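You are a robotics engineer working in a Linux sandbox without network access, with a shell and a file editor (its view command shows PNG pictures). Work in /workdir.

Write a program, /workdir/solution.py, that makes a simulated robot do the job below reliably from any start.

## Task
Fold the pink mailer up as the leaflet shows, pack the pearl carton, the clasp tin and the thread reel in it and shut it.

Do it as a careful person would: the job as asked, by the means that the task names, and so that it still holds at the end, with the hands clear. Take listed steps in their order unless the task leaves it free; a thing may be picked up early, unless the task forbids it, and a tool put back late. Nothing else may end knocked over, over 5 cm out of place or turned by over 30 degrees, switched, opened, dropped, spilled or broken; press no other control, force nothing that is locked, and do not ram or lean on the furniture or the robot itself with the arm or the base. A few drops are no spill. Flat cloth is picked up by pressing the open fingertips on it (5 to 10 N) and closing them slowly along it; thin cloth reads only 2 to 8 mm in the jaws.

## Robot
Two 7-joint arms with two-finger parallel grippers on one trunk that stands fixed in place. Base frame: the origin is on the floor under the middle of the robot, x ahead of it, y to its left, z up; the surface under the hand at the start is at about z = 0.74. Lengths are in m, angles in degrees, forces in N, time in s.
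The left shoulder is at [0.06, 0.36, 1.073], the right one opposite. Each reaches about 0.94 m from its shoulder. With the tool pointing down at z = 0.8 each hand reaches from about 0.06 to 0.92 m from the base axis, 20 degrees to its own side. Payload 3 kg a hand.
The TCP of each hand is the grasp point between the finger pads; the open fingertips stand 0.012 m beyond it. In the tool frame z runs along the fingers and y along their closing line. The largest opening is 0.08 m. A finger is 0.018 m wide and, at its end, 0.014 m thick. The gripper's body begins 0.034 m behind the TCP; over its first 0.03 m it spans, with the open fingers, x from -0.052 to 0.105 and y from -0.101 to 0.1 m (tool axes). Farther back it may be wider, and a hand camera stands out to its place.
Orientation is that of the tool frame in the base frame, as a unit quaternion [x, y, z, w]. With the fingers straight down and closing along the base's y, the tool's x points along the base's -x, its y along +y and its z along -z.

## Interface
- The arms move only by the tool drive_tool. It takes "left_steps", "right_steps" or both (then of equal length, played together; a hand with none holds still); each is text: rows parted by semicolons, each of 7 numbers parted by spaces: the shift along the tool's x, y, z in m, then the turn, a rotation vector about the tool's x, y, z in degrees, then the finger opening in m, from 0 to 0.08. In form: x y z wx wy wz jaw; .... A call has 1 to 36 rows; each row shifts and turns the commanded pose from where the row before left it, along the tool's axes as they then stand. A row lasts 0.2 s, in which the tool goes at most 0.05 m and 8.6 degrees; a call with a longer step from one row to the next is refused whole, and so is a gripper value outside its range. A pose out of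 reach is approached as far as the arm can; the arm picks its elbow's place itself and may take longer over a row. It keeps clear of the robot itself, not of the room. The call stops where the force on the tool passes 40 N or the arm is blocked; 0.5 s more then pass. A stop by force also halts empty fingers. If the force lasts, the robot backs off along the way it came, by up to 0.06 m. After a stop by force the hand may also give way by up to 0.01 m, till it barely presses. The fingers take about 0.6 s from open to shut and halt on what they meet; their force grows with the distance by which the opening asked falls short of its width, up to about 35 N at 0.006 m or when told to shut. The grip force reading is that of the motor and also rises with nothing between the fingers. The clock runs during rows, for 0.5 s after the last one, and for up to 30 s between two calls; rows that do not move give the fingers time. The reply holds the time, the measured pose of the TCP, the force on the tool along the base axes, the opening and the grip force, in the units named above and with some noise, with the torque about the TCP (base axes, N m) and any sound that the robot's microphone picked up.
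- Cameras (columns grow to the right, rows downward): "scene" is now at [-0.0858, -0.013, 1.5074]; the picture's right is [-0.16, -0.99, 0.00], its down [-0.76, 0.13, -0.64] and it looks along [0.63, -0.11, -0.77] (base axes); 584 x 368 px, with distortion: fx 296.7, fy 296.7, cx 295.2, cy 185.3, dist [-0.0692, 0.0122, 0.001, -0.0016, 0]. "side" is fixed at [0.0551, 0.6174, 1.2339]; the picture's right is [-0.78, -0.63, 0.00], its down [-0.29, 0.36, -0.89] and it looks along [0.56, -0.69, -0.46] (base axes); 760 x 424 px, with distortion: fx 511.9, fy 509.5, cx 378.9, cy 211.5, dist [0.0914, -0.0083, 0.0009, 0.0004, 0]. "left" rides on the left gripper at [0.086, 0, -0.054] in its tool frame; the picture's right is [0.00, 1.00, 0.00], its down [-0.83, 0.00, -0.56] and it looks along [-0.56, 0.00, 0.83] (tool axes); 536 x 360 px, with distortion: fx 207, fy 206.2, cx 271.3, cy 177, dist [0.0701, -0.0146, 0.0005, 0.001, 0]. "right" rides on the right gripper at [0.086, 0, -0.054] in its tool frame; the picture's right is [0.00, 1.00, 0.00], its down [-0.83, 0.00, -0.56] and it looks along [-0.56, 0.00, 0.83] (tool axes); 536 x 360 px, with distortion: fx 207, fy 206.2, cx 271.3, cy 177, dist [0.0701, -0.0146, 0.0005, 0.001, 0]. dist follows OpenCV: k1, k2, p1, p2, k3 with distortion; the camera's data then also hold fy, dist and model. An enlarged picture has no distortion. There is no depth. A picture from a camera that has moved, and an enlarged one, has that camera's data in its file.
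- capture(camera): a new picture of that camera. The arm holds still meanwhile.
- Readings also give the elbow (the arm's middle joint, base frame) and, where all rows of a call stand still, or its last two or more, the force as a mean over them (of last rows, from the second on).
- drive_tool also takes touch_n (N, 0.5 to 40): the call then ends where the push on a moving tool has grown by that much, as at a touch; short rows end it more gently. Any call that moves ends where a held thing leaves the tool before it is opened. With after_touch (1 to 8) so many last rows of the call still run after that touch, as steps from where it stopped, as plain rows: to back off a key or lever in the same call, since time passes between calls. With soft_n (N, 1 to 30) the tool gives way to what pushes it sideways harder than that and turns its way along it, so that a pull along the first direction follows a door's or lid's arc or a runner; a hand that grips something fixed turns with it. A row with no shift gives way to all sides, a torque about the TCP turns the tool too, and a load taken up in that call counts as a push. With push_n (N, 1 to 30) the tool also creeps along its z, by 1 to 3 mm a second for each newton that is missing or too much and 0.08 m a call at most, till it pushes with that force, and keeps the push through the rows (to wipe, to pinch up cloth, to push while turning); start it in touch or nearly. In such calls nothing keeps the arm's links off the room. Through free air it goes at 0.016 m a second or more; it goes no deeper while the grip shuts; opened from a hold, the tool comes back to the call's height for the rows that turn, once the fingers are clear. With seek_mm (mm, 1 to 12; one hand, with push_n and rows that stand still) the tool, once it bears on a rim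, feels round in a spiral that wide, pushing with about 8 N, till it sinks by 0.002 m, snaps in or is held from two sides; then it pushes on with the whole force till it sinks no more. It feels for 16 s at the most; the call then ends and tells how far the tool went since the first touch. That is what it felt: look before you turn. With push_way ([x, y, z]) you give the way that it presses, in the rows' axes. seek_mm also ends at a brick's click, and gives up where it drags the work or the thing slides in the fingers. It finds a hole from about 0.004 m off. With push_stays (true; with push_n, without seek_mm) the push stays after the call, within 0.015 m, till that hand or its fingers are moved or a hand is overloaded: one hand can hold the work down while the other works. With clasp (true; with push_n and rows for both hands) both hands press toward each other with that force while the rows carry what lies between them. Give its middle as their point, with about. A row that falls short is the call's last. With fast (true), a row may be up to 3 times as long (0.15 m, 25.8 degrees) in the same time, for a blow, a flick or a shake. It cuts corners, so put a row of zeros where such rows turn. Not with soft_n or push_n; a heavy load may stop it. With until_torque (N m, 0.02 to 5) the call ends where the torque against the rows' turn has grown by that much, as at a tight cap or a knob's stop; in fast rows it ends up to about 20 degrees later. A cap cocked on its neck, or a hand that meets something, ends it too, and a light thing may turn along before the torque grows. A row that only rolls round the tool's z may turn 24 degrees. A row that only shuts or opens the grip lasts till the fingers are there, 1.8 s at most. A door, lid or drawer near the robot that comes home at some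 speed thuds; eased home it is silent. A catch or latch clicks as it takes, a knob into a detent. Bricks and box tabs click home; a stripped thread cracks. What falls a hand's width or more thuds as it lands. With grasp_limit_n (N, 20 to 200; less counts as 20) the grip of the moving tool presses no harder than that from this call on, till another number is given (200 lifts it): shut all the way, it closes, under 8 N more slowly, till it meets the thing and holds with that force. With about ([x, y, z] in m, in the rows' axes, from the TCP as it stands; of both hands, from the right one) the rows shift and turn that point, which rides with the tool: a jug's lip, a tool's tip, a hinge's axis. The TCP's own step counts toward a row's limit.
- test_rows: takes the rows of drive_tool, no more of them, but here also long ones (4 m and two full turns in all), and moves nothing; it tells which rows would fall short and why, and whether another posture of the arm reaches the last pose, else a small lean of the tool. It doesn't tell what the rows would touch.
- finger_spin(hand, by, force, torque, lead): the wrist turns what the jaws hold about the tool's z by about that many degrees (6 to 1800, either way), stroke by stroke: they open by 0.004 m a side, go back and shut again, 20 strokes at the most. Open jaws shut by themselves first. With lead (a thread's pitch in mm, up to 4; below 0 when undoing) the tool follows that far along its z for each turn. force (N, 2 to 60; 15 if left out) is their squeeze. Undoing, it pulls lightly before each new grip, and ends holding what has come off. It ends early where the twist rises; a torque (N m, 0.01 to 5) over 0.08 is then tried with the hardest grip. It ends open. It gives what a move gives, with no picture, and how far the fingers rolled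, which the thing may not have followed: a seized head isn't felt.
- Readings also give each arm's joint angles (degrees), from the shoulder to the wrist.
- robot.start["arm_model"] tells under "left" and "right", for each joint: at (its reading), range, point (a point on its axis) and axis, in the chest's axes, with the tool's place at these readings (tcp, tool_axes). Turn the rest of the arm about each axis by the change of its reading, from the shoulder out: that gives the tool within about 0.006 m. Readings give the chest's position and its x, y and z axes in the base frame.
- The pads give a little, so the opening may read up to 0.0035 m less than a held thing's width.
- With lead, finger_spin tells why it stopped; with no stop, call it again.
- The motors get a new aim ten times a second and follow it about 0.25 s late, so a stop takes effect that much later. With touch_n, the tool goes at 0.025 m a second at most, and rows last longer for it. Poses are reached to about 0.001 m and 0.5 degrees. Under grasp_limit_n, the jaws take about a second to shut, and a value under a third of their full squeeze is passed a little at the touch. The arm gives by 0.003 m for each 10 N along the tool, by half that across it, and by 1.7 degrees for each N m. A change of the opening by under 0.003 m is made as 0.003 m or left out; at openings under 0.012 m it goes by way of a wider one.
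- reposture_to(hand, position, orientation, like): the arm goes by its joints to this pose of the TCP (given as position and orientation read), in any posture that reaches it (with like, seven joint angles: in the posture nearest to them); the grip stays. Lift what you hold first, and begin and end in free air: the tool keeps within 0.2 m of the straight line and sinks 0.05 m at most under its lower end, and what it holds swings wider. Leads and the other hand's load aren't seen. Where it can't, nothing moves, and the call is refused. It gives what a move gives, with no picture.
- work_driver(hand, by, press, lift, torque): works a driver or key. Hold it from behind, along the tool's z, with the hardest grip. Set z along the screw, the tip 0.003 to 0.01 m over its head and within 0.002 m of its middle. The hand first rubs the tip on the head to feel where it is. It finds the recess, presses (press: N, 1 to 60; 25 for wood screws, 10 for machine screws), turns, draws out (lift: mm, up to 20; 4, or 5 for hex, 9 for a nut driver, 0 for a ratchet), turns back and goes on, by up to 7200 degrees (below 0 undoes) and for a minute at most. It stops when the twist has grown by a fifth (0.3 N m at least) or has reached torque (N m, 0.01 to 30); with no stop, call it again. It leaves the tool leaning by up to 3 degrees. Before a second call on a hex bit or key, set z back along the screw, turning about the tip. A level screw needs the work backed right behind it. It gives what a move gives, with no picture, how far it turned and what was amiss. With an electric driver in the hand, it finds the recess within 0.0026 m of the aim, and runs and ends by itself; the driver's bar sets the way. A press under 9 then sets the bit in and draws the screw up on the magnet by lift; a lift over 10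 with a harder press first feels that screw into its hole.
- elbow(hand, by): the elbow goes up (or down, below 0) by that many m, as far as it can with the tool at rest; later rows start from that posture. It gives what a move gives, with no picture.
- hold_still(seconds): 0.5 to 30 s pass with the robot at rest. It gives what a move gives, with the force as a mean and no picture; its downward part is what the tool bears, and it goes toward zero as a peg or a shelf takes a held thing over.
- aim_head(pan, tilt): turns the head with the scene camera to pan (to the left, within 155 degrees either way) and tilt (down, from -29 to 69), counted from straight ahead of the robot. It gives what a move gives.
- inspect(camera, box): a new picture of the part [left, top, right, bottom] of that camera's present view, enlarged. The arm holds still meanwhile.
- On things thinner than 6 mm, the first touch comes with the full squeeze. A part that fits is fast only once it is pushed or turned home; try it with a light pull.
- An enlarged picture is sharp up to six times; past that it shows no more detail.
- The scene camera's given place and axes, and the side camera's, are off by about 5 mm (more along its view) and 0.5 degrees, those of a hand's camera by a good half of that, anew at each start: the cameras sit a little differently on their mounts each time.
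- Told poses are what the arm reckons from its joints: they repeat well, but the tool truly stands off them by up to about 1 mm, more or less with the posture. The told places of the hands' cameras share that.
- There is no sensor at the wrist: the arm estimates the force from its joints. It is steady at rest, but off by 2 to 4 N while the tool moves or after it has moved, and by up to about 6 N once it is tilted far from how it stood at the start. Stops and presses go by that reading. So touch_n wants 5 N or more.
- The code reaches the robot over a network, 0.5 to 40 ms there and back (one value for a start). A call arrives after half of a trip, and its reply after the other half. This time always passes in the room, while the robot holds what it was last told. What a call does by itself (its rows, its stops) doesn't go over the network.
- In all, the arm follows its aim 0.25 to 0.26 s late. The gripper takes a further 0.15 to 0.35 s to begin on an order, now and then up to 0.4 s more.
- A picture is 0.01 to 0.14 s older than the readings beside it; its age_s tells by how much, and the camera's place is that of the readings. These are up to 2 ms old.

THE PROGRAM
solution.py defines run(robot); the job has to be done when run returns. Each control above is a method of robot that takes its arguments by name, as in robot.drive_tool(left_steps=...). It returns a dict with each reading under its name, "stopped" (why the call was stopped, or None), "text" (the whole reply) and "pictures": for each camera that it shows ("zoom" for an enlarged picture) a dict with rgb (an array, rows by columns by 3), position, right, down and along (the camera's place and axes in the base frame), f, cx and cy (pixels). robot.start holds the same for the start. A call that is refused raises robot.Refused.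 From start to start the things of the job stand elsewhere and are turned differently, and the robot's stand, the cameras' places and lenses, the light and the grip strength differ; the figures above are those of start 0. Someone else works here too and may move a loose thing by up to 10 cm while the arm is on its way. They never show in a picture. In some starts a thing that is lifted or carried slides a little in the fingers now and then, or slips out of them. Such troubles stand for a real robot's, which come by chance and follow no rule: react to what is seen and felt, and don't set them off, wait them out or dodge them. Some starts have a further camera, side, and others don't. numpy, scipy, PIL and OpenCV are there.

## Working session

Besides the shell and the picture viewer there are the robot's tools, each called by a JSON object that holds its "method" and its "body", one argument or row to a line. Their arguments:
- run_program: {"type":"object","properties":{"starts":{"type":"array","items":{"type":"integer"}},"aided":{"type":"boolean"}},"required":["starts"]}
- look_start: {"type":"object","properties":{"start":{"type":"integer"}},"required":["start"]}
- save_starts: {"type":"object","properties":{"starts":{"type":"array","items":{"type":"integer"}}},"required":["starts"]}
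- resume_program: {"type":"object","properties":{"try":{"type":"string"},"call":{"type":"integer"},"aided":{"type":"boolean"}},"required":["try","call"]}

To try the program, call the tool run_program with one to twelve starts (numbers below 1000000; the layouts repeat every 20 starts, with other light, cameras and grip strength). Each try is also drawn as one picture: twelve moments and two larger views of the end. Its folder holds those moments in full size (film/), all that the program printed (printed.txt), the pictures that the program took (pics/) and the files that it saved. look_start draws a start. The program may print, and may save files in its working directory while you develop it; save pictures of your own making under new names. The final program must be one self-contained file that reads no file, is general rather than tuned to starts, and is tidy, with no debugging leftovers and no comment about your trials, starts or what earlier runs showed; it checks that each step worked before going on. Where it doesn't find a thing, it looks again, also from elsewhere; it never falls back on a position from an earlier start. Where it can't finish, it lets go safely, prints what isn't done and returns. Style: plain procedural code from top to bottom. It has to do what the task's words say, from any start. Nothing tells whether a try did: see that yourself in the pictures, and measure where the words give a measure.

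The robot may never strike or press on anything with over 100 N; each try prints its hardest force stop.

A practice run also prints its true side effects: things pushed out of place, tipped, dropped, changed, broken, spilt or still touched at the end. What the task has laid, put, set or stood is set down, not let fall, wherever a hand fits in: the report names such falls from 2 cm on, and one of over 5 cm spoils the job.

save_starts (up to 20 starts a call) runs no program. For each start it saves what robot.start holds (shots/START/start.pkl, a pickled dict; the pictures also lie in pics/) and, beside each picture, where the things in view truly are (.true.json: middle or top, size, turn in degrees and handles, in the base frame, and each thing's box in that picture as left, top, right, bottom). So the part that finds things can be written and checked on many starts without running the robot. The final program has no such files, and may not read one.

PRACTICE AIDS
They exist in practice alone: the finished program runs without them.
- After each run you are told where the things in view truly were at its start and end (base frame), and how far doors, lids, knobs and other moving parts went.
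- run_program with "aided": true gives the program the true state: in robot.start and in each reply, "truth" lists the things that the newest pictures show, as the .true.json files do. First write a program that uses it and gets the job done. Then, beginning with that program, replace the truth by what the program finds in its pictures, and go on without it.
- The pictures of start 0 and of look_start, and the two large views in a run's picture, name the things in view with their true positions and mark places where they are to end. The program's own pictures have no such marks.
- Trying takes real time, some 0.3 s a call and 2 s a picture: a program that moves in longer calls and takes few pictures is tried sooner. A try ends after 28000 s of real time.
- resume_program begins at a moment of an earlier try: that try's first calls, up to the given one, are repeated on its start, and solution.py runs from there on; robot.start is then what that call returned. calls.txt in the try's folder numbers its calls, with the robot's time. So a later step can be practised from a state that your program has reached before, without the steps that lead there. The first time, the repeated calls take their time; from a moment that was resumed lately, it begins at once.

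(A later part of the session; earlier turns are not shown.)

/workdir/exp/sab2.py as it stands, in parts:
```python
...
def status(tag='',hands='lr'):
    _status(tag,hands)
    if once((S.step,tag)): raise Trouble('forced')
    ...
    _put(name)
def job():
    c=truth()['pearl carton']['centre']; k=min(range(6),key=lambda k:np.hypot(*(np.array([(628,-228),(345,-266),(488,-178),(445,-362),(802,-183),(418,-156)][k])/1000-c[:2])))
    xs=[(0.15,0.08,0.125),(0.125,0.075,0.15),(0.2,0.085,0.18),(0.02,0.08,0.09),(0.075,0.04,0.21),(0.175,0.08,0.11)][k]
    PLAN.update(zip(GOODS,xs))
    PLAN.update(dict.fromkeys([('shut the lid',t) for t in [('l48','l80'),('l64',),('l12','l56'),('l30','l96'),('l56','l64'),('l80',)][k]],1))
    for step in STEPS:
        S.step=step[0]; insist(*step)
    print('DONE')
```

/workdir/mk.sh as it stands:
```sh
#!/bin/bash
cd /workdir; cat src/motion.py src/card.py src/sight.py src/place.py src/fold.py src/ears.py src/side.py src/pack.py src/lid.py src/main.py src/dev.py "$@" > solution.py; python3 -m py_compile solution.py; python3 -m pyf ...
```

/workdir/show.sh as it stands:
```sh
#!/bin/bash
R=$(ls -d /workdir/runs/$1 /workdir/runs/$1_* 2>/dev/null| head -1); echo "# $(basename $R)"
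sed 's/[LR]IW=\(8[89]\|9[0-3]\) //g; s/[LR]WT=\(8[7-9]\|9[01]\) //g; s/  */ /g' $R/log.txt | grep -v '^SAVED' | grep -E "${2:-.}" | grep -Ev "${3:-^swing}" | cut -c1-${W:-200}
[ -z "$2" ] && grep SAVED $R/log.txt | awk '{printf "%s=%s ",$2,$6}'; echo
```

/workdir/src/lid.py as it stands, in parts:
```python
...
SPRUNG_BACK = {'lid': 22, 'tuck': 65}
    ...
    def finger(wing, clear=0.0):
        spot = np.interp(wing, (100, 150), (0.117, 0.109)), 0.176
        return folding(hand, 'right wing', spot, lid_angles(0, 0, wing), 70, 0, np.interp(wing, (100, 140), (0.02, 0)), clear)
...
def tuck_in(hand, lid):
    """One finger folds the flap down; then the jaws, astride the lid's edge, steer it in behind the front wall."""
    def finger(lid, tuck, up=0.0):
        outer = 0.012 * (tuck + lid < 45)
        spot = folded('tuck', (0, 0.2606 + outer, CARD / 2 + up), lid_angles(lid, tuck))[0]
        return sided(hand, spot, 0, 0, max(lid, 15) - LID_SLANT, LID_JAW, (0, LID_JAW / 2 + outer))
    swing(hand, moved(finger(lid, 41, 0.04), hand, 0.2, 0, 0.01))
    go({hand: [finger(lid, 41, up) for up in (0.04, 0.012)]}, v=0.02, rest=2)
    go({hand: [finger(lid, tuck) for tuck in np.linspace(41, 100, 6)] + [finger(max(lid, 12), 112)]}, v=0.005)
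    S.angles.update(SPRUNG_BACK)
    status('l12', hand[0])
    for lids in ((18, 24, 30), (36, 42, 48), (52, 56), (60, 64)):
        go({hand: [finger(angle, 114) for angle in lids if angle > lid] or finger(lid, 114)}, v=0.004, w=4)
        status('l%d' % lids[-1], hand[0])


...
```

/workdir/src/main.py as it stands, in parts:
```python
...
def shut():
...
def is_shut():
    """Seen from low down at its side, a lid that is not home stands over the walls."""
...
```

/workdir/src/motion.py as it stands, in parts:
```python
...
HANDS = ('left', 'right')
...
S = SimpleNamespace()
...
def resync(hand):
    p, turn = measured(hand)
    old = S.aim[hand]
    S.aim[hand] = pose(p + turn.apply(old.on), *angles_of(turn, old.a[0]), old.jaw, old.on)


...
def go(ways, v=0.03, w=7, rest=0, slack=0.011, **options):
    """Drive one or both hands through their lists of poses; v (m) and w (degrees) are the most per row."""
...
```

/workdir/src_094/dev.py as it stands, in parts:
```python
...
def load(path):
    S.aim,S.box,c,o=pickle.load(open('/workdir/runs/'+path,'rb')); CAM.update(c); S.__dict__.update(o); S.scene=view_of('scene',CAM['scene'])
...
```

{"method": "run_program", "body": {
  "starts": [100,113,115,101,108,116],
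  "aided": true
}}

```text
start 100: the program ran to its end; ended at 836 s after 361 calls; force stops 0; side effects: clasp tin was let fall 2 cm into its place; picture: runs/097_start100/film.png
truly, at the start (base frame, m): pink mailer middle [0.509, 0.07, 0.741], turned -86.0 degrees; pearl carton middle [0.628, -0.228, 0.759], turned -80.0 degrees; pink mailer inside top [0.513, 0.07, 0.743], turned -86.0 degrees; clasp tin middle [0.549, -0.242, 0.758], turned -84.0 degrees; thread reel middle [0.469, -0.242, 0.758], turned -84.0 degrees; pink mailer back wall middle [0.595, 0.075, 0.741], turned to -0.0 degrees (shut 90.0, open 0.0); pink mailer front wall middle [0.424, 0.064, 0.741], turned to 0.0 degrees (shut 90.0, open 0.0); pink mailer left outer wall middle [0.501, 0.189, 0.741], turned to -0.0 degrees (shut 90.0, open 0.0); pink mailer left back ear middle [0.586, 0.184, 0.741], turned to 0.0 degrees (shut 90.0, open 0.0); pink mailer left front ear middle [0.418, 0.172, 0.741], turned to -0.0 degrees (shut 90.0, open 0.0); beige project board middle [0.549, -0.237, 0.745], turned -84.0 degrees; pink mailer right outer wall middle [0.518, -0.05, 0.741], turned to -0.0 degrees (shut 90.0, open 0.0); pink mailer left wall top middle [0.499, 0.224, 0.741], turned to 0.0 degrees (shut 90.0, open 0.0); pink mailer right back ear middle [0.601, -0.033, 0.741], turned to 0.0 degrees (shut 90.0, open 0.0); pink mailer right front ear middle [0.433, -0.045, 0.741], turned to -0.0 degrees (shut 90.0, open 0.0); pink mailer lid middle [0.678, 0.081, 0.741], turned to -0.0 degrees (shut 90.0, open 0.0)
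truly, at the end (base frame, m): pink mailer middle [0.49, 0.204, 0.741], turned -90.0 degrees; pearl carton middle [0.492, 0.23, 0.752], turned 178.0 degrees; pink mailer inside top [0.494, 0.204, 0.743], turned -90.0 degrees; clasp tin middle [0.492, 0.119, 0.815], turned -38.0 degrees; thread reel middle [0.469, -0.242, 0.758], turned -84.0 degrees; pink mailer right lid wing middle [0.549, 0.104, 0.857], turned to -5.1 degrees (shut 90.0, open 0.0); pink mailer right wall top middle [0.491, 0.119, 0.805], turned to 88.4 degrees (shut 90.0, open 0.0); pink mailer right outer wall middle [0.491, 0.116, 0.773], turned to 89.6 degrees (shut 90.0, open 0.0); pink mailer right inner wall middle [0.491, 0.123, 0.774], turned to 90.9 degrees (shut 90.0, open 0.0); pink mailer right front ear middle [0.46, 0.119, 0.772], turned to 89.5 degrees (shut 90.0, open 0.0); pink mailer right back ear middle [0.521, 0.119, 0.772], turned to 89.5 degrees (shut 90.0, open 0.0); pink mailer lid middle [0.547, 0.204, 0.857], turned to -0.8 degrees (shut 90.0, open 0.0); pink mailer tuck flap middle [0.549, 0.204, 0.937], turned to 1.1 degrees (shut 90.0, open 0.0); pink mailer front wall middle [0.436, 0.204, 0.773], turned to 89.4 degrees (shut 90.0, open 0.0); pink mailer back wall middle [0.545, 0.204, 0.773], turned to 89.1 degrees (shut 90.0, open 0.0); beige project board middle [0.549, -0.237, 0.745], turned -84.0 degrees
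truly, parts that move: pink mailer back wall turns from 90 (shut) to 0 (open) degrees: -0 at the start, -0 to 136.8 on the way, 89.1 at the end; pink mailer front wall turns from 90 (shut) to 0 (open) degrees: 0 at the start, 0 to 128.5 on the way, 89.4 at the end; pink mailer left outer wall turns from 90 (shut) to 0 (open) degrees: -0 at the start, -0 to 90.4 on the way, 89.6 at the end; pink mailer left back ear turns from 90 (shut) to 0 (open) degrees: 0 at the start, -1.2 to 139.3 on the way, 89.5 at the end; pink mailer left front ear turns from 90 (shut) to 0 (open) degrees: -0 at the start, -0 to 143.6 on the way, 89.5 at the end; pink mailer right outer wall turns from 90 (shut) to 0 (open) degrees: -0 at the start, -3 to 90.4 on the way, 89.6 at the end; pink mailer left wall top turns from 90 (shut) to 0 (open) degrees: 0 at the start, 0 to 99.5 on the way, 90.9 at the end; pink mailer right back ear turns from 90 (shut) to 0 (open) degrees: 0 at the start, -3.2 to 132.2 on the way, 89.5 at the end
Trying to pack the pearl carton: forced drop
Trying to pack the clasp tin: forced drop
Trying to pack the clasp tin: the clasp tin lies where the hand cannot get at it
Trying to pack the clasp tin: the clasp tin lies where the hand cannot get at it
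Trying to pack the clasp tin: the clasp tin lies where the hand cannot get at it
Trying to pack the clasp tin: the clasp tin lies where the hand cannot get at it
Trying to pack the clasp tin: the clasp tin lies where the hand cannot get at it

start 113: the program ran to its end; ended at 1324 s after 555 calls; force stops 0; side effects: kit clasps was dropped, not set down; clasp tin was let fall 8 cm into its place; picture: runs/097_start113/film.png
truly, at the start (base frame, m): pink mailer middle [0.44, 0.034, 0.741], turned -141.0 degrees; pearl carton middle [0.345, -0.266, 0.759], turned 13.0 degrees; pink mailer inside top [0.443, 0.031, 0.743], turned -141.0 degrees; clasp tin middle [0.363, -0.344, 0.758], turned 9.0 degrees; thread reel middle [0.367, -0.425, 0.758], turned 9.0 degrees; teal t-shirt middle [0.656, -0.512, 0.776], its own corners (two of the hem, then the upper outer ends) [[0.66, -0.591, 0.745], [0.652, -0.519, 0.745], [0.754, -0.462, 0.745], [0.579, -0.566, 0.745]], the middle of its top edge [0.679, -0.428, 0.749], 20% lying open; white basket middle [0.665, -0.515, 0.782], turned 0.0 degrees; beige project board middle [0.358, -0.345, 0.745], turned 9.0 degrees; pink mailer front wall middle [0.386, 0.1, 0.741], turned to 0.0 degrees (shut 90.0, open 0.0); pink mailer right front ear middle [0.303, 0.03, 0.741], turned to -0.0 degrees (shut 90.0, open 0.0); pink mailer right outer wall middle [0.347, -0.042, 0.741], turned to -0.0 degrees (shut 90.0, open 0.0); pink mailer back wall middle [0.494, -0.032, 0.741], turned to -0.0 degrees (shut 90.0, open 0.0); pink mailer left front ear middle [0.47, 0.168, 0.741], turned to -0.0 degrees (shut 90.0, open 0.0); pink mailer left outer wall middle [0.533, 0.11, 0.741], turned to -0.0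 degrees (shut 90.0, open 0.0); pink mailer right wall top middle [0.32, -0.064, 0.741], turned to 0.0 degrees (shut 90.0, open 0.0); pink mailer right back ear middle [0.41, -0.1, 0.741], turned to 0.0 degrees (shut 90.0, open 0.0)
truly, at the end (base frame, m): pink mailer middle [0.481, 0.205, 0.741], turned -95.0 degrees; pearl carton middle [0.482, 0.248, 0.752], turned -5.0 degrees; pink mailer inside top [0.485, 0.205, 0.743], turned -95.0 degrees; clasp tin middle [0.474, 0.164, 0.751], turned -60.0 degrees; thread reel middle [0.483, 0.243, 0.769], turned 51.0 degrees; beige project board middle [0.358, -0.345, 0.745], turned 9.0 degrees; pink mailer right wall top middle [0.474, 0.12, 0.805], turned to 88.0 degrees (shut 90.0, open 0.0); pink mailer right lid wing middle [0.472, 0.131, 0.816], turned to 96.9 degrees (shut 90.0, open 0.0); pink mailer left wall top middle [0.489, 0.29, 0.805], turned to 89.4 degrees (shut 90.0, open 0.0); pink mailer left lid wing middle [0.485, 0.279, 0.817], turned to 97.8 degrees (shut 90.0, open 0.0); pink mailer right outer wall middle [0.474, 0.117, 0.773], turned to 89.6 degrees (shut 90.0, open 0.0); pink mailer right back ear middle [0.504, 0.118, 0.771], turned to 89.5 degrees (shut 90.0, open 0.0); pink mailer right inner wall middle [0.474, 0.124, 0.774], turned to 91.3 degrees (shut 90.0, open 0.0); pink mailer left outer wall middle [0.489, 0.293, 0.773], turned to 89.6 degrees (shut 90.0, open 0.0); pink mailer right front ear middle [0.444, 0.123, 0.771], turned to 89.5 degrees (shut 90.0, open 0.0); pink mailer left front ear middle [0.459, 0.292, 0.771], turned to 89.5 degrees (shut 90.0, open 0.0)
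truly, parts that move: pink mailer front wall turns from 90 (shut) to 0 (open) degrees: 0 at the start, 0 to 128.8 on the way, 90.6 at the end; pink mailer right front ear turns from 90 (shut) to 0 (open) degrees: -0 at the start, -0 to 150.2 on the way, 89.5 at the end; pink mailer right outer wall turns from 90 (shut) to 0 (open) degrees: -0 at the start, -0.3 to 90.4 on the way, 89.6 at the end; pink mailer back wall turns from 90 (shut) to 0 (open) degrees: -0 at the start, -0 to 136.2 on the way, 90.4 at the end; pink mailer left front ear turns from 90 (shut) to 0 (open) degrees: -0 at the start, -0 to 139.8 on the way, 89.5 at the end; pink mailer left outer wall turns from 90 (shut) to 0 (open) degrees: -0 at the start, -0 to 90.4 on the way, 89.6 at the end; pink mailer right wall top turns from 90 (shut) to 0 (open) degrees: 0 at the start, -0.1 to 97.8 on the way, 88 at the end; pink mailer right back ear turns from 90 (shut) to 0 (open) degrees: 0 at the start, -2.3 to 131.5 on the way, 89.5 at the end
Trying to pack the pearl carton: forced drop
Trying to pack the pearl carton: stopped in row 4 (right hand): the held thing left the tool; the commanded pose is now the measured one
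Trying to pack the clasp tin: forced drop
Trying to pack the thread reel: forced drop
Trying to shut the lid: forced
Trying to shut the lid: the left hand fell short

start 115: the program ran to its end; ended at 1351 s after 582 calls; force stops 1, the hardest at 40 N; side effects: none; picture: runs/097_start115/film.png
truly, at the start (base frame, m): pink mailer middle [0.457, 0.225, 0.741], turned 8.0 degrees; pearl carton middle [0.488, -0.178, 0.759], turned 138.0 degrees; pink mailer inside top [0.456, 0.229, 0.743], turned 8.0 degrees; clasp tin middle [0.542, -0.118, 0.758], turned 134.0 degrees; thread reel middle [0.605, -0.069, 0.758], turned 134.0 degrees; beige project board middle [0.545, -0.122, 0.745], turned 134.0 degrees; pink mailer back wall middle [0.444, 0.31, 0.741], turned to -0.0 degrees (shut 90.0, open 0.0); teal t-shirt middle [0.656, -0.412, 0.776], its own corners (two of the hem, then the upper outer ends) [[0.66, -0.491, 0.745], [0.652, -0.419, 0.745], [0.754, -0.362, 0.745], [0.579, -0.466, 0.745]], the middle of its top edge [0.679, -0.328, 0.749], 20% lying open; pink mailer right back ear middle [0.552, 0.324, 0.741], turned to 0.0 degrees (shut 90.0, open 0.0); pink mailer lid middle [0.432, 0.393, 0.741], turned to -0.0 degrees (shut 90.0, open 0.0); pink mailer right outer wall middle [0.575, 0.242, 0.741], turned to -0.0 degrees (shut 90.0, open 0.0); white basket middle [0.665, -0.415, 0.782], turned 0.0 degrees; pink mailer left back ear middle [0.337, 0.292, 0.741], turned to 0.0 degrees (shut 90.0, open 0.0); pink mailer right lid wing middle [0.531, 0.407, 0.741], turned to 0.0 degrees (shut 90.0, open 0.0); pink mailer front wall middle [0.469, 0.141, 0.741], turned to 0.0 degrees (shut 90.0, open 0.0); pink mailer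 right wall top middle [0.61, 0.248, 0.741], turned to 0.0 degrees (shut 90.0, open 0.0)
truly, at the end (base frame, m): pink mailer middle [0.413, 0.256, 0.741], turned -89.0 degrees; pearl carton middle [0.411, 0.297, 0.752], turned -180.0 degrees; pink mailer inside top [0.417, 0.256, 0.743], turned -89.0 degrees; clasp tin middle [0.411, 0.232, 0.751], turned 117.0 degrees; thread reel middle [0.412, 0.293, 0.769], turned -179.0 degrees; beige project board middle [0.546, -0.122, 0.745], turned 134.0 degrees; teal t-shirt middle [0.656, -0.412, 0.776], its own corners (two of the hem, then the upper outer ends) [[0.66, -0.491, 0.745], [0.652, -0.419, 0.745], [0.754, -0.362, 0.745], [0.579, -0.466, 0.745]], the middle of its top edge [0.679, -0.328, 0.749], 20% lying open; pink mailer left wall top middle [0.411, 0.341, 0.805], turned to 89.6 degrees (shut 90.0, open 0.0); pink mailer left lid wing middle [0.408, 0.33, 0.816], turned to 95.7 degrees (shut 90.0, open 0.0); white basket middle [0.665, -0.415, 0.782], turned 0.0 degrees; pink mailer left back ear middle [0.441, 0.341, 0.771], turned to 89.5 degrees (shut 90.0, open 0.0); pink mailer left outer wall middle [0.411, 0.344, 0.773], turned to 89.6 degrees (shut 90.0, open 0.0); pink mailer left inner wall middle [0.411, 0.337, 0.774], turned to 89.7 degrees (shut 90.0, open 0.0); pink mailer left front ear middle [0.382, 0.34, 0.771], turned to 89.5 degrees (shut 90.0, open 0.0); pink mailer lid middle [0.423, 0.256, 0.835], turned to 53.9 degrees (shut 90.0, open 0.0); pink mailer tuck flap middle [0.354, 0.254, 0.855], turned to 55.0 degrees (shut 90.0, open 0.0)
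truly, parts that move: pink mailer back wall turns from 90 (shut) to 0 (open) degrees: -0 at the start, -0 to 136.1 on the way, 91.2 at the end; pink mailer right back ear turns from 90 (shut) to 0 (open) degrees: 0 at the start, -2.2 to 130.4 on the way, 89.5 at the end; pink mailer lid turns from 90 (shut) to 0 (open) degrees: -0 at the start, -6.3 to 87.1 on the way, 53.9 at the end; pink mailer right outer wall turns from 90 (shut) to 0 (open) degrees: -0 at the start, -0.2 to 90.5 on the way, 89.6 at the end; pink mailer left back ear turns from 90 (shut) to 0 (open) degrees: 0 at the start, -1.3 to 136.8 on the way, 89.5 at the end; pink mailer right lid wing turns from 90 (shut) to 0 (open) degrees: 0 at the start, -20.9 to 162 on the way, 95.7 at the end; pink mailer front wall turns from 90 (shut) to 0 (open) degrees: 0 at the start, 0 to 129 on the way, 90.9 at the end; pink mailer right wall top turns from 90 (shut) to 0 (open) degrees: 0 at the start, -0.1 to 98.4 on the way, 87.4 at the end
Trying to close the right side: stopped in row 21 (left hand): the force on the tool passed its limit at 40 N (the readings are from after the stop); the commanded pose is now the measured one
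Pressing the tabs in: the inner wall does not stand upright
Pressing the tabs in: the inner wall does not stand upright
Pressing the tabs in: the inner wall does not stand upright
Pressing the tabs in: the inner wall does not stand upright
Trying to pack the pearl carton: forced drop
Trying to pack the clasp tin: forced drop
Trying to pack the thread reel: forced drop
Trying to shut the lid: forced
Trying to shut the lid: forced

start 101: the program ran to its end; ended at 1083 s after 444 calls; force stops 0; side effects: kit pearls was dropped, not set down; kit clasps was dropped, not set down; pearl carton was let fall 9 cm into its place; clasp tin was let fall 7 cm into its place; thread reel was let fall 2 cm into its place; picture: runs/097_start101/film.png
truly, at the start (base frame, m): pink mailer middle [0.502, 0.123, 0.741], turned -52.0 degrees; pearl carton middle [0.445, -0.362, 0.759], turned -175.0 degrees; pink mailer inside top [0.505, 0.125, 0.743], turned -52.0 degrees; clasp tin middle [0.438, -0.282, 0.758], turned -179.0 degrees; thread reel middle [0.446, -0.202, 0.758], turned -179.0 degrees; beige project board middle [0.443, -0.282, 0.745], turned -179.0 degrees; teal t-shirt middle [0.706, -0.462, 0.776], its own corners (two of the hem, then the upper outer ends) [[0.71, -0.541, 0.745], [0.702, -0.469, 0.745], [0.804, -0.413, 0.745], [0.629, -0.517, 0.745]], the middle of its top edge [0.729, -0.378, 0.749], 20% lying open; pink mailer right back ear middle [0.636, 0.09, 0.741], turned to 0.0 degrees (shut 90.0, open 0.0); pink mailer right lid wing middle [0.697, 0.149, 0.741], turned to 0.0 degrees (shut 90.0, open 0.0); white basket middle [0.715, -0.465, 0.782], turned 0.0 degrees; pink mailer back wall middle [0.569, 0.176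, 0.741], turned to -0.0 degrees (shut 90.0, open 0.0); pink mailer lid middle [0.635, 0.228, 0.741], turned to -0.0 degrees (shut 90.0, open 0.0); pink mailer right outer wall middle [0.577, 0.029, 0.741], turned to -0.0 degrees (shut 90.0, open 0.0); mailer leaflet middle [0.89, 0.025, 0.873], turned -82.0 degrees; pink mailer right wall top middle [0.598, 0.001, 0.741], turned to 0.0 degrees (shut 90.0, open 0.0); pink mailer right inner wall middle [0.62, -0.026, 0.741], turned to 0.0 degrees (shut 90.0, open 0.0)
truly, at the end (base frame, m): pink mailer middle [0.497, 0.204, 0.741], turned -89.0 degrees; pearl carton middle [0.499, 0.184, 0.752], turned -178.0 degrees; pink mailer inside top [0.501, 0.204, 0.743], turned -89.0 degrees; clasp tin middle [0.5, 0.151, 0.765], turned -174.0 degrees; thread reel middle [0.501, 0.235, 0.751], turned 135.0 degrees; beige project board middle [0.444, -0.282, 0.745], turned -179.0 degrees; pink mailer right wall top middle [0.498, 0.119, 0.805], turned to 89.2 degrees (shut 90.0, open 0.0); pink mailer left wall top middle [0.495, 0.289, 0.805], turned to 89.2 degrees (shut 90.0, open 0.0); pink mailer right outer wall middle [0.498, 0.115, 0.773], turned to 89.6 degrees (shut 90.0, open 0.0); pink mailer right front ear middle [0.468, 0.118, 0.772], turned to 89.5 degrees (shut 90.0, open 0.0); pink mailer right back ear middle [0.528, 0.119, 0.771], turned to 89.5 degrees (shut 90.0, open 0.0); pink mailer right inner wall middle [0.498, 0.123, 0.774], turned to 90.1 degrees (shut 90.0, open 0.0); pink mailer right lid wing middle [0.5, 0.127, 0.779], turned to 89.0 degrees (shut 90.0, open 0.0); pink mailer left outer wall middle [0.495, 0.292, 0.773], turned to 89.6 degrees (shut 90.0, open 0.0); teal t-shirt middle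 [0.706, -0.462, 0.776], its own corners (two of the hem, then the upper outer ends) [[0.71, -0.541, 0.745], [0.702, -0.469, 0.745], [0.804, -0.413, 0.745], [0.629, -0.517, 0.745]], the middle of its top edge [0.729, -0.378, 0.749], 20% lying open; pink mailer left back ear middle [0.525, 0.29, 0.771], turned to 89.5 degrees (shut 90.0, open 0.0)
truly, parts that move: pink mailer right back ear turns from 90 (shut) to 0 (open) degrees: 0 at the start, -2.8 to 131.4 on the way, 89.5 at the end; pink mailer right lid wing turns from 90 (shut) to 0 (open) degrees: 0 at the start, -18.2 to 162.7 on the way, 89 at the end; pink mailer back wall turns from 90 (shut) to 0 (open) degrees: -0 at the start, -0 to 136.6 on the way, 90.5 at the end; pink mailer lid turns from 90 (shut) to 0 (open) degrees: -0 at the start, -6.3 to 91.5 on the way, 91.5 at the end; pink mailer right outer wall turns from 90 (shut) to 0 (open) degrees: -0 at the start, -3.2 to 90.5 on the way, 89.6 at the end; pink mailer right wall top turns from 90 (shut) to 0 (open) degrees: 0 at the start, -0.1 to 97.8 on the way, 89.2 at the end; pink mailer right inner wall turns from 90 (shut) to 0 (open) degrees: 0 at the start, 0 to 100.3 on the way, 90.1 at the end; pink mailer right front ear turns from 90 (shut) to 0 (open) degrees: -0 at the start, -0 to 149.4 on the way, 89.5 at the end
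Pressing the tabs in: the inner wall does not stand upright
Trying to pack the pearl carton: forced drop
Trying to pack the clasp tin: the clasp tin is not in the jaws
Trying to pack the clasp tin: forced drop
Trying to pack the thread reel: forced drop
Trying to shut the lid: forced
Trying to shut the lid: forced
DONE

start 108: the program ran to its end; ended at 1224 s after 517 calls; force stops 0; side effects: kit pearls was dropped, not set down; kit clasps was dropped, not set down; pearl carton was let fall 9 cm into its place; clasp tin was let fall 7 cm into its place; picture: runs/097_start108/film.png
truly, at the start (base frame, m): pink mailer middle [0.599, 0.111, 0.741], turned -17.0 degrees; pearl carton middle [0.802, -0.183, 0.759], turned -96.0 degrees; pink mailer inside top [0.6, 0.115, 0.743], turned -17.0 degrees; clasp tin middle [0.722, -0.173, 0.758], turned -100.0 degrees; thread reel middle [0.645, -0.15, 0.758], turned -100.0 degrees; pink mailer left back ear middle [0.519, 0.223, 0.741], turned to 0.0 degrees (shut 90.0, open 0.0); pink mailer left outer wall middle [0.484, 0.146, 0.741], turned to -0.0 degrees (shut 90.0, open 0.0); pink mailer left lid wing middle [0.551, 0.303, 0.741], turned to 0.0 degrees (shut 90.0, open 0.0); pink mailer left wall top middle [0.45, 0.156, 0.741], turned to 0.0 degrees (shut 90.0, open 0.0); pink mailer back wall middle [0.623, 0.194, 0.741], turned to -0.0 degrees (shut 90.0, open 0.0); pink mailer left inner wall middle [0.418, 0.166, 0.741], turned to 0.0 degrees (shut 90.0, open 0.0); pink mailer lid middle [0.647, 0.274, 0.741], turned to -0.0 degrees (shut 90.0, open 0.0); pink mailer left front ear middle [0.471, 0.062, 0.741], turned to -0.0 degrees (shut 90.0, open 0.0); pink mailer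 tuck flap middle [0.67, 0.351, 0.741], turned to -0.0 degrees (shut 90.0, open 0.0); pink mailer front wall middle [0.575, 0.03, 0.741], turned to 0.0 degrees (shut 90.0, open 0.0); beige project board middle [0.723, -0.169, 0.745], turned -100.0 degrees
truly, at the end (base frame, m): pink mailer middle [0.552, 0.206, 0.741], turned -90.0 degrees; pearl carton middle [0.546, 0.158, 0.752], turned -180.0 degrees; pink mailer inside top [0.556, 0.206, 0.743], turned -90.0 degrees; clasp tin middle [0.544, 0.159, 0.769], turned -54.0 degrees; thread reel middle [0.551, 0.231, 0.751], turned -57.0 degrees; beige project board middle [0.723, -0.168, 0.745], turned -100.0 degrees; pink mailer right wall top middle [0.552, 0.121, 0.805], turned to 88.8 degrees (shut 90.0, open 0.0); pink mailer right lid wing middle [0.549, 0.131, 0.817], turned to 93.7 degrees (shut 90.0, open 0.0); pink mailer left wall top middle [0.553, 0.291, 0.805], turned to 89.8 degrees (shut 90.0, open 0.0); pink mailer left lid wing middle [0.55, 0.28, 0.817], turned to 96.8 degrees (shut 90.0, open 0.0); pink mailer right outer wall middle [0.552, 0.118, 0.773], turned to 89.6 degrees (shut 90.0, open 0.0); pink mailer right front ear middle [0.522, 0.121, 0.771], turned to 89.5 degrees (shut 90.0, open 0.0); pink mailer right inner wall middle [0.552, 0.125, 0.774], turned to 90.6 degrees (shut 90.0, open 0.0); pink mailer left outer wall middle [0.553, 0.295, 0.773], turned to 89.6 degrees (shut 90.0, open 0.0); pink mailer left front ear middle [0.523, 0.291, 0.771], turned to 89.5 degrees (shut 90.0, open 0.0); pink mailer right back ear middle [0.582, 0.121, 0.772], turned to 89.5 degrees (shut 90.0, open 0.0)
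truly, parts that move: pink mailer left back ear turns from 90 (shut) to 0 (open) degrees: 0 at the start, -1.2 to 141.6 on the way, 89.5 at the end; pink mailer left outer wall turns from 90 (shut) to 0 (open) degrees: -0 at the start, -0 to 90.4 on the way, 89.6 at the end; pink mailer left lid wing turns from 90 (shut) to 0 (open) degrees: 0 at the start, -0.1 to 162.3 on the way, 96.8 at the end; pink mailer left wall top turns from 90 (shut) to 0 (open) degrees: 0 at the start, -0.1 to 99.5 on the way, 89.8 at the end; pink mailer back wall turns from 90 (shut) to 0 (open) degrees: -0 at the start, -0.5 to 136.8 on the way, 90.3 at the end; pink mailer left inner wall turns from 90 (shut) to 0 (open) degrees: 0 at the start, 0 to 109.3 on the way, 89.6 at the end; pink mailer lid turns from 90 (shut) to 0 (open) degrees: -0 at the start, -6.3 to 87.1 on the way, 53.7 at the end; pink mailer left front ear turns from 90 (shut) to 0 (open) degrees: -0 at the start, -0 to 142.9 on the way, 89.5 at the end
Pressing the tabs in: the inner wall does not stand upright
Trying to pack the pearl carton: forced drop
Trying to pack the clasp tin: forced drop
Trying to pack the thread reel: forced drop
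Trying to shut the lid: forced
Trying to shut the lid: forced
Trying to shut the lid: the left hand fell short
Trying to shut the lid: the left hand fell short

start 116: the program ran to its end; ended at 863 s after 377 calls; force stops 0; side effects: clasp tin was let fall 2 cm into its place; picture: runs/097_start116/film.png
truly, at the start (base frame, m): pink mailer middle [0.473, 0.212, 0.741], turned -165.0 degrees; pearl carton middle [0.418, -0.156, 0.759], turned 3.0 degrees; pink mailer inside top [0.474, 0.208, 0.743], turned -165.0 degrees; clasp tin middle [0.422, -0.236, 0.758], turned -1.0 degrees; thread reel middle [0.412, -0.316, 0.758], turned -1.0 degrees; pink mailer left wall top middle [0.623, 0.252, 0.741], turned to 0.0 degrees (shut 90.0, open 0.0); pink mailer left inner wall middle [0.656, 0.261, 0.741], turned to 0.0 degrees (shut 90.0, open 0.0); pink mailer left outer wall middle [0.589, 0.243, 0.741], turned to -0.0 degrees (shut 90.0, open 0.0); pink mailer left front ear middle [0.556, 0.321, 0.741], turned to -0.0 degrees (shut 90.0, open 0.0); beige project board middle [0.417, -0.236, 0.745], turned -1.0 degrees; pink mailer left back ear middle [0.6, 0.159, 0.741], turned to 0.0 degrees (shut 90.0, open 0.0); teal t-shirt middle [0.706, -0.412, 0.776], its own corners (two of the hem, then the upper outer ends) [[0.71, -0.491, 0.745], [0.702, -0.419, 0.745], [0.804, -0.362, 0.745], [0.629, -0.466, 0.745]], the middle of its top edge [0.729, -0.328, 0.749], 20% lying open; pink mailer front wall middle [0.451, 0.294, 0.741], turned to 0.0 degrees (shut 90.0, open 0.0); pink mailer tuck flap middle [0.538, -0.029, 0.741], turned to -0.0 degrees (shut 90.0, open 0.0); white basket middle [0.715, -0.415, 0.782], turned 0.0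 degrees; pink mailer back wall middle [0.495, 0.129, 0.741], turned to -0.0 degrees (shut 90.0, open 0.0)
truly, at the end (base frame, m): pink mailer middle [0.496, 0.208, 0.741], turned -90.0 degrees; pearl carton middle [0.5, 0.234, 0.752], turned -2.0 degrees; pink mailer inside top [0.5, 0.208, 0.743], turned -90.0 degrees; clasp tin middle [0.502, 0.124, 0.815], turned 46.0 degrees; thread reel middle [0.412, -0.316, 0.758], turned -1.0 degrees; pink mailer right lid wing middle [0.556, 0.109, 0.857], turned to -8.3 degrees (shut 90.0, open 0.0); pink mailer right wall top middle [0.496, 0.123, 0.805], turned to 90.3 degrees (shut 90.0, open 0.0); pink mailer right outer wall middle [0.496, 0.12, 0.773], turned to 89.6 degrees (shut 90.0, open 0.0); pink mailer right inner wall middle [0.496, 0.127, 0.774], turned to 89.0 degrees (shut 90.0, open 0.0); pink mailer right back ear middle [0.527, 0.123, 0.772], turned to 89.5 degrees (shut 90.0, open 0.0); pink mailer right front ear middle [0.466, 0.123, 0.772], turned to 89.5 degrees (shut 90.0, open 0.0); pink mailer lid middle [0.552, 0.209, 0.857], turned to -0.7 degrees (shut 90.0, open 0.0); pink mailer tuck flap middle [0.553, 0.209, 0.937], turned to 1.1 degrees (shut 90.0, open 0.0); pink mailer back wall middle [0.55, 0.209, 0.773], turned to 89.3 degrees (shut 90.0, open 0.0); pink mailer front wall middle [0.441, 0.208, 0.773], turned to 89.4 degrees (shut 90.0, open 0.0); beige project board middle [0.417, -0.236, 0.745], turned -1.0 degrees
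truly, parts that move: pink mailer left wall top turns from 90 (shut) to 0 (open) degrees: 0 at the start, -0.1 to 98.9 on the way, 90.1 at the end; pink mailer left inner wall turns from 90 (shut) to 0 (open) degrees: 0 at the start, 0 to 101.7 on the way, 89.3 at the end; pink mailer left outer wall turns from 90 (shut) to 0 (open) degrees: -0 at the start, -0 to 90.4 on the way, 89.6 at the end; pink mailer left front ear turns from 90 (shut) to 0 (open) degrees: -0 at the start, -0 to 141.7 on the way, 89.5 at the end; pink mailer left back ear turns from 90 (shut) to 0 (open) degrees: 0 at the start, -1.2 to 136.8 on the way, 89.5 at the end; pink mailer front wall turns from 90 (shut) to 0 (open) degrees: 0 at the start, 0 to 128.6 on the way, 89.4 at the end; pink mailer tuck flap turns from 90 (shut) to 0 (open) degrees: -0 at the start, -0 to 3.1 on the way, 1.1 at the end; pink mailer back wall turns from 90 (shut) to 0 (open) degrees: -0 at the start, -0 to 136.6 on the way, 89.3 at the end
Pressing the tabs in: the inner wall does not stand upright
Pressing the tabs in: the inner wall does not stand upright
Trying to pack the pearl carton: forced drop
Trying to pack the clasp tin: forced drop
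Trying to pack the clasp tin: the clasp tin lies where the hand cannot get at it
Trying to pack the clasp tin: the clasp tin lies where the hand cannot get at it
Trying to pack the clasp tin: the clasp tin lies where the hand cannot get at it
Trying to pack the clasp tin: the clasp tin lies where the hand cannot get at it
Trying to pack the clasp tin: the clasp tin lies where the hand cannot get at it
```

```bash
cd /workdir && for s in 115 108 113 101; do echo "# $s"; W=330 ./show.sh 097_start$s | sed -n '/== shut the lid/,$p' | grep -E "TROUBLE|^l[0-9]|side|down|LOOK|PROBE" | sed 's/the force on the tool passed its limit//; s/(the readings.*measured one//; s/ r\[[0-9. -]*\] F\[[-0-9 ]*\] g[0-9.]*//; s/[LR]LW=[0-9]* //g; s/BW=9[01] //; s/ g[0-9.]* / /' | cut -c1-100 | head -30; done;  W=330 ./show.sh 097_start115 | sed -n '/== close the right/,/== close the left/p' | head -8 | sed 's/(the readings.*measured one//' | cut -c1-220
```

```text
# 115
l12 l[0.1 1.6 148.4] F[-1 0 3] L=16 M(0 1 1 y-0 t0) TF=112 
TROUBLE forced ['shut:1398', 'tuck_in:1256']
LOOK 0.61 [484.4 263.1 -89.7] err [ 0.6 -0.1 -0.3]
side 4.676825461369885
l12 l[0.2 2.1 148.1] F[-2 -0 5] L=14 M(0 2 1 y-0 t0) TF=112 
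l30 l[0.1 -19.6 127.0] F[0 2 3] FW=89 L=21 M(0 -0 1 y-0 t0) TF=116 
l48 l[0.4 -35.4 100.5] F[-2 0 4] FW=89 L=40 M(0 1 1 y-0 t0) TF=116 
l56 l[0.5 -39.1 87.3] F[0 -1 6] FW=89 L=48 M(0 1 1 y-0 t0) TF=117 
TROUBLE forced ['shut:1398', 'tuck_in:1259']
LOOK 0.62 [488.7 263.6 -89.7] err [ 1.3 -0.6 -0.3]
side 27.962364617360496
l12 l[-0.2 -18.9 130.5] F[-1 -1 4] FW=89 L=31 M(1 7 1 y-0 t0) TF=104 
l30 l[0.1 -20.2 126.9] F[-3 -1 5] FW=89 L=34 M(1 8 1 y-0 t0) TF=106 
l48 l[0.3 -36.3 100.0] F[0 -0 5] FW=89 L=50 M(1 9 1 y-0 t0) TF=102 
l56 l[0.9 -39.7 87.5] F[1 2 2] FW=90 L=58 M(2 11 1 y-0 t0) TF=100 
l64 l[0.2 -42.2 74.3] F[-1 -0 4] FW=90 L=66 M(1 15 1 y-0 t0) TF=93 
l80 l[0.1 21.7 73.4] F[-0 0 3] FW=90 L=80 M(1 13 1 y-0 t0) TF=68 
l96 l[0.4 21.6 68.8] F[0 -5 17] FW=91 L=86 M(1 13 1 y-0 t0) TF=54 
down l[-0.1 -13.0 67.8] F[-3 -4 27] FW=91 L=87 M(2 -22 1 y-0 t0) TF=45 
LOOK 0.73 [462.1 261.9 -89.2] err [ 0.9 0.1 -0.8]
side 54.98375039014798
l12 l[0.5 -41.2 89.1] F[-1 -2 -0] FW=91 L=64 M(0 21 1 y0 t0) TF=73 
l30 l[0.5 -39.3 88.4] F[-0 -3 -0] FW=91 L=64 M(0 22 1 y0 t0) TF=73 
l48 l[0.4 -39.3 88.4] F[-1 -3 -0] FW=91 L=64 M(0 22 1 y0 t0) TF=73 
l56 l[0.7 -39.2 87.2] F[-0 -1 0] FW=91 L=65 M(0 23 1 y0 t0) TF=73 
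l64 l[-0.4 -42.3 73.6] F[0 1 0] FW=91 L=71 M(0 24 1 y0 t0) TF=71 
l80 l[0.3 22.1 73.5] F[-1 -1 3] FW=91 L=80 M(0 20 1 y-1 t0) TF=68 
l96 l[0.4 21.8 68.7] F[-4 -5 17] FW=91 L=86 M(0 20 1 y-1 t0) TF=52 
down l[0.1 -12.7 68.2] F[-8 -6 24] FW=91 L=87 M(1 -13 1 y0 t0) TF=42 
LOOK 0.69 [444.6 260.8 -89.5] err [ 1.4 -0.8 0.5]
# 108
l12 l[0.3 1.2 148.7] F[0 -1 4] L=15 M(-0 1 1 y-0 t0) TF=112 
l30 l[0.1 -19.7 127.0] F[2 0 2] FW=89 L=22 M(-0 -0 1 y-0 t0) TF=116 
l48 l[0.5 -35.8 100.6] F[-0 -0 4] FW=89 L=41 M(1 -0 1 y-0 t0) TF=116 
l56 l[-0.1 -39.1 87.2] F[1 0 4] FW=89 L=50 M(1 2 1 y-0 t0) TF=115 
TROUBLE forced ['shut:1398', 'tuck_in:1259']
LOOK 0.60 [534.5 199.1 -89.7] err [ 0.5 -0.1 -0.3]
side 28.319751962119017
l12 l[-0.1 -19.8 129.9] F[0 -2 4] FW=89 L=34 M(0 9 1 y-0 t0) TF=101 
l30 l[0.1 -20.4 126.6] F[-0 -0 2] FW=89 L=36 M(0 9 1 y-0 t0) TF=104 
l48 l[0.7 -36.1 100.6] F[1 0 2] FW=89 L=52 M(0 12 1 y-0 t0) TF=98 
l56 l[0.5 -39.7 88.1] F[0 0 2] FW=89 L=60 M(0 14 1 y-0 t0) TF=94 
l64 l[0.0 -41.8 73.6] F[-1 0 2] FW=89 L=68 M(0 17 1 y-0 t0) TF=89 
TROUBLE forced ['shut:1398', 'tuck_in:1259']
LOOK 0.59 [551. 198.7 -89.9] err [-0. 0.3 -0.1]
side 38.80876766350584
l12 l[-0.0 -30.2 114.9] F[-0 -2 2] FW=89 L=51 M(-0 17 1 y-0 t0) TF=81 
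l30 l[0.2 -28.6 113.8] F[0 -3 2] FW=89 L=52 M(-0 19 1 y-0 t0) TF=80 
l48 l[0.2 -35.2 99.1] F[-0 0 0] FW=90 L=60 M(-0 20 1 y-0 t0) TF=77 
l56 l[0.2 -39.6 86.7] F[-1 2 2] FW=90 L=65 M(-0 21 1 y-0 t0) TF=76 
l64 l[0.5 -41.3 73.6] F[-0 0 2] FW=90 L=70 M(-0 22 1 y-0 t0) TF=77 
l80 l[0.2 22.5 72.9] F[-0 -1 2] FW=90 L=82 M(-1 19 1 y-0 t0) TF=67 
l96 l[0.2 22.4 69.0] F[-4 -4 17] FW=91 L=86 M(-1 19 1 y-0 t0) TF=52 
down l[0.2 -12.2 68.3] F[-4 -5 25] FW=91 L=87 M(-2 -14 1 y-0 t0) TF=43 
LOOK 0.68 [531.8 200.4 -89. ] err [ 0.2 0.6 -0. ]
side 54.66146015326975
l12 l[0.0 -40.5 89.1] F[0 -2 1] FW=91 L=65 M(-0 21 1 y-1 t0) TF=71 
l30 l[0.3 -39.8 89.4] F[-1 -2 0] FW=91 L=65 M(-0 22 1 y-1 t0) TF=71 
l48 l[0.3 -39.8 89.4] F[-1 -1 0] FW=91 L=65 M(-0 22 1 y-1 t0) TF=71 
l56 l[-0.1 -39.5 86.9] F[0 -1 0] FW=91 L=66 M(-0 23 1 y-1 t0) TF=70 
l64 l[-0.0 -41.7 73.3] F[0 1 2] FW=91 L=71 M(-1 24 1 y-1 t0) TF=70 
# 113
l12 l[0.4 1.4 149.5] F[-1 -1 9] L=18 M(1 -1 1 y1 t0) TF=116 
l30 l[-0.3 -20.3 126.6] F[1 -0 6] FW=89 L=22 M(1 1 1 y-0 t0) TF=116 
l48 l[1.1 -35.4 100.9] F[-0 1 7] FW=89 L=40 M(2 1 1 y1 t0) TF=116 
l56 l[0.3 -38.9 87.6] F[-2 -0 6] FW=89 L=49 M(2 3 1 y1 t0) TF=115 
l64 l[0.5 -41.3 74.5] F[1 -1 8] FW=89 L=57 M(2 3 1 y1 t0) TF=115 
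TROUBLE forced ['shut:1398', 'tuck_in:1259']
LOOK 0.66 [504.7 209.2 -90.6] err [-1.7 -1.2 -0.4]
side 32.69115636180726
l12 l[0.5 -24.7 125.0] F[-1 -2 4] FW=90 L=40 M(1 11 1 y-0 t0) TF=95 
l30 l[0.1 -23.5 124.2] F[-1 -2 4] FW=90 L=40 M(1 11 1 y-0 t0) TF=97 
l48 l[0.0 -36.6 101.4] F[0 -0 5] FW=90 L=54 M(1 14 1 y-0 t0) TF=91 
l56 l[0.2 -39.6 87.9] F[-1 -2 6] FW=90 L=61 M(1 17 1 y-0 t0) TF=89 
l64 l[0.0 -41.6 74.3] F[-0 -2 4] FW=90 L=67 M(1 19 1 y-0 t0) TF=86 
l80 l[0.6 22.1 74.4] F[-2 -0 4] FW=90 L=78 M(2 15 1 y-0 t0) TF=68 
l96 l[0.6 21.3 68.9] F[-3 -2 16] FW=91 L=85 M(1 15 1 y-0 t0) TF=56 
down l[0.7 -13.9 68.0] F[-1 -5 25] FW=91 L=87 M(2 -18 1 y-1 t0) TF=47 
LOOK 0.68 [484.8 208.7 -91.9] err [-0.8 -0.7 -0.1]
side 50.636951143799116
l12 l[0.5 -38.4 96.3] F[-0 -2 3] FW=91 L=62 M(1 22 1 y-0 t0) TF=70 
l30 l[0.3 -37.4 96.3] F[-0 -3 2] FW=91 L=62 M(1 23 1 y-0 t0) TF=70 
l48 l[0.3 -37.4 96.3] F[-1 -3 2] FW=91 L=62 M(1 23 1 y-0 t0) TF=70 
l56 l[0.4 -39.3 87.0] F[1 -0 4] FW=91 L=66 M(1 24 1 y-0 t0) TF=70 
l64 l[-0.2 -41.0 73.4] F[0 -0 4] FW=91 L=71 M(1 25 1 y-0 t0) TF=71 
l80 l[0.0 22.2 73.0] F[-2 -1 4] FW=91 L=81 M(2 21 1 y-0 t0) TF=68 
l96 l[0.3 22.0 68.9] F[-4 -4 17] FW=91 L=86 M(2 22 1 y-0 t0) TF=55 
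down l[0.2 -12.5 68.1] F[-5 -7 25] FW=91 L=87 M(2 -10 1 y-0 t0) TF=41 
LOOK 0.76 [473.8 207.7 -91.7] err [-0.8 -0.7 -0.3]
side 54.38633247940588
l12 l[0.6 -40.9 89.9] F[0 -3 3] FW=91 L=64 M(1 21 1 y-0 t0) TF=72 
l30 l[0.6 -39.5 89.2] F[1 -2 2] FW=91 L=65 M(1 22 1 y-0 t0) TF=71 
# 101
l12 l[-0.0 1.9 149.2] F[-1 -1 9] L=16 M(0 -1 1 y-0 t0) TF=112 
l30 l[0.1 -20.1 126.4] F[0 -0 6] FW=89 L=22 M(0 0 1 y-0 t0) TF=116 
TROUBLE forced ['shut:1398', 'tuck_in:1259']
LOOK 0.69 [496.7 203.5 -89.2] err [-0.7 0.5 0.2]
side 9.629401264662153
l12 l[0.4 1.1 149.0] F[2 -1 7] L=20 M(-1 -1 1 y0 t0) TF=113 
l30 l[-0.1 -20.1 126.7] F[1 0 6] FW=89 L=23 M(-1 0 1 y0 t0) TF=115 
l48 l[0.3 -35.2 100.9] F[1 0 4] FW=89 L=40 M(-1 0 1 y0 t0) TF=116 
l56 l[0.6 -38.9 88.1] F[-0 0 5] FW=89 L=48 M(-1 1 1 y0 t0) TF=115 
l64 l[0.3 -41.3 74.9] F[0 -1 7] FW=89 L=56 M(-1 1 1 y0 t0) TF=115 
l80 l[0.2 23.2 73.8] F[-1 0 4] FW=89 L=74 M(-1 0 1 y0 t0) TF=102 
l96 l[0.4 21.9 66.6] F[-0 -4 12] FW=89 L=92 M(-1 0 2 y0 t0) TF=88 
TROUBLE forced ['shut:1399', 'lower_lid:1273']
LOOK 0.78 [497.3 204. -88.9] err [-0.3 -0. -0.1]
side 90.56933291084904
== close the right side t=393
up r[40.3 -53.8 45.9] F[-2 -2 -0] g2.9 BW=66 FW=90 LBE=76 M(-1 0 2 y-0 t0) RLW=-8 
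touch l[-74.7 -22.5 21.9] F[-1 0 8] g79.9 r[40.3 -54.0 46.0] F[-2 -2 -0] g2.9 BW=66 FW=90 LBE=75 M(-1 0 2 y-0 t0) 
TROUBLE stopped in row 21 (left hand): the force on the tool passed its limit at 40 N  ['close_side:1348', 'brace:909', 'go:1557', 'go:163']
abort l[-74.4 -53.6 20.1] F[-1 -0 -0] g4.0 r[40.2 -53.7 45.8] F[-1 -1 0] g2.9 BW=86 FW=90 LBE=77 M(-1 0 2 y-0 t0) 
J [134, -23, -143, 156, -27, 9, -74] [28, 46, 27, 109, -12, 10, -34]
LOOK 0.83 [489.3 258.4 -89.4] err [ 0.7 0.6 -0.6] F 72 B 79 RO -2 RT 11 RI -9
up r[40.1 -54.2 45.9] F[-0 -2 1] g2.9 BW=75 FW=90 LBE=76 M(-2 1 2 y-1 t0) RLW=-8 
```

```bash
cd /workdir && for s in 115 113 108; do c=$(grep "SAVED 11" runs/097_start$s/log.txt | awk '{print $6}'); echo "# $s from $c"; awk -v c=$c '$1>c && $1<c+75 && ($4=="capture"){printf "%s ",$1}' runs/097_start$s/calls.txt; echo; done; awk '$1>=440 && $1<=475{printf "%s:%s ",$1,$4}' runs/097_start115/calls.txt
python3 - <<'E'
s=open('src/lid.py').read()
a='''    go({hand: [finger(lid, tuck) for tuck in np.linspace(41, 100, 6)] + [finger(max(lid, 12), 112)]}, v=0.005)
    S.angles.update(SPRUNG_BACK)
    status('l12', hand[0])
    for lids in ((18, 24, 30), (36, 42, 48), (52, 56), (60, 64)):
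        go({hand: [finger(angle, 114) for angle in lids if angle > lid] or finger(lid, 114)}, v=0.004, w=4)
'''
b='''    first = np.linspace(lid, min(lid + 26, 56), 7) if lid else [0] * 6 + [12]
    go({hand: [finger(*angles) for angles in zip(first, [*np.linspace(41, 100, 6), 112])]}, v=0.005)
    S.angles.update(SPRUNG_BACK)
    status('l12', hand[0])
    for lids in ((18, 24, 30), (36, 42, 48), (52, 56), (60, 64)):
        go({hand: [finger(max(angle, first[-1]), 114) for angle in lids]}, v=0.004, w=4)
'''
assert a in s; open('src/lid.py','w').write(s.replace(a,b))
open('exp/reshut.py','w').write('''
def job():
    c=S.now['truth']; c=c['things'] if isinstance(c,dict) else c
    load(FROM+'/state_11.pkl'); S.angles.update(SPRUNG_BACK); S.calls=0
    for h in HANDS: resync(h)
    is_shut(); shut(); print(is_shut())
''')
E
echo "FROM='097_start115'" > exp/from.py; ./mk.sh exp/from.py exp/reshut.py
```

```text
# 115 from 468
479 495 516 537 
# 113 from 433
448 469 490 
# 108 from 401
415 432 453 474 
440:drive_tool 441:drive_tool 442:drive_tool 443:reposture_to 444:drive_tool 445:drive_tool 446:drive_tool 447:drive_tool 448:drive_tool 449:drive_tool 450:drive_tool 451:reposture_to 452:reposture_to 453:inspect 454:reposture_to 455:reposture_to 456:drive_tool 457:drive_tool 458:reposture_to 459:drive_tool 460:drive_tool 461:drive_tool 462:drive_tool 463:drive_tool 464:drive_tool 465:drive_tool 466:reposture_to 467:reposture_to 468:inspect 469:reposture_to 470:drive_tool 471:drive_tool 472:inspect 473:drive_tool 474:reposture_to 475:inspect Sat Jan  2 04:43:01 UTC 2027
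```

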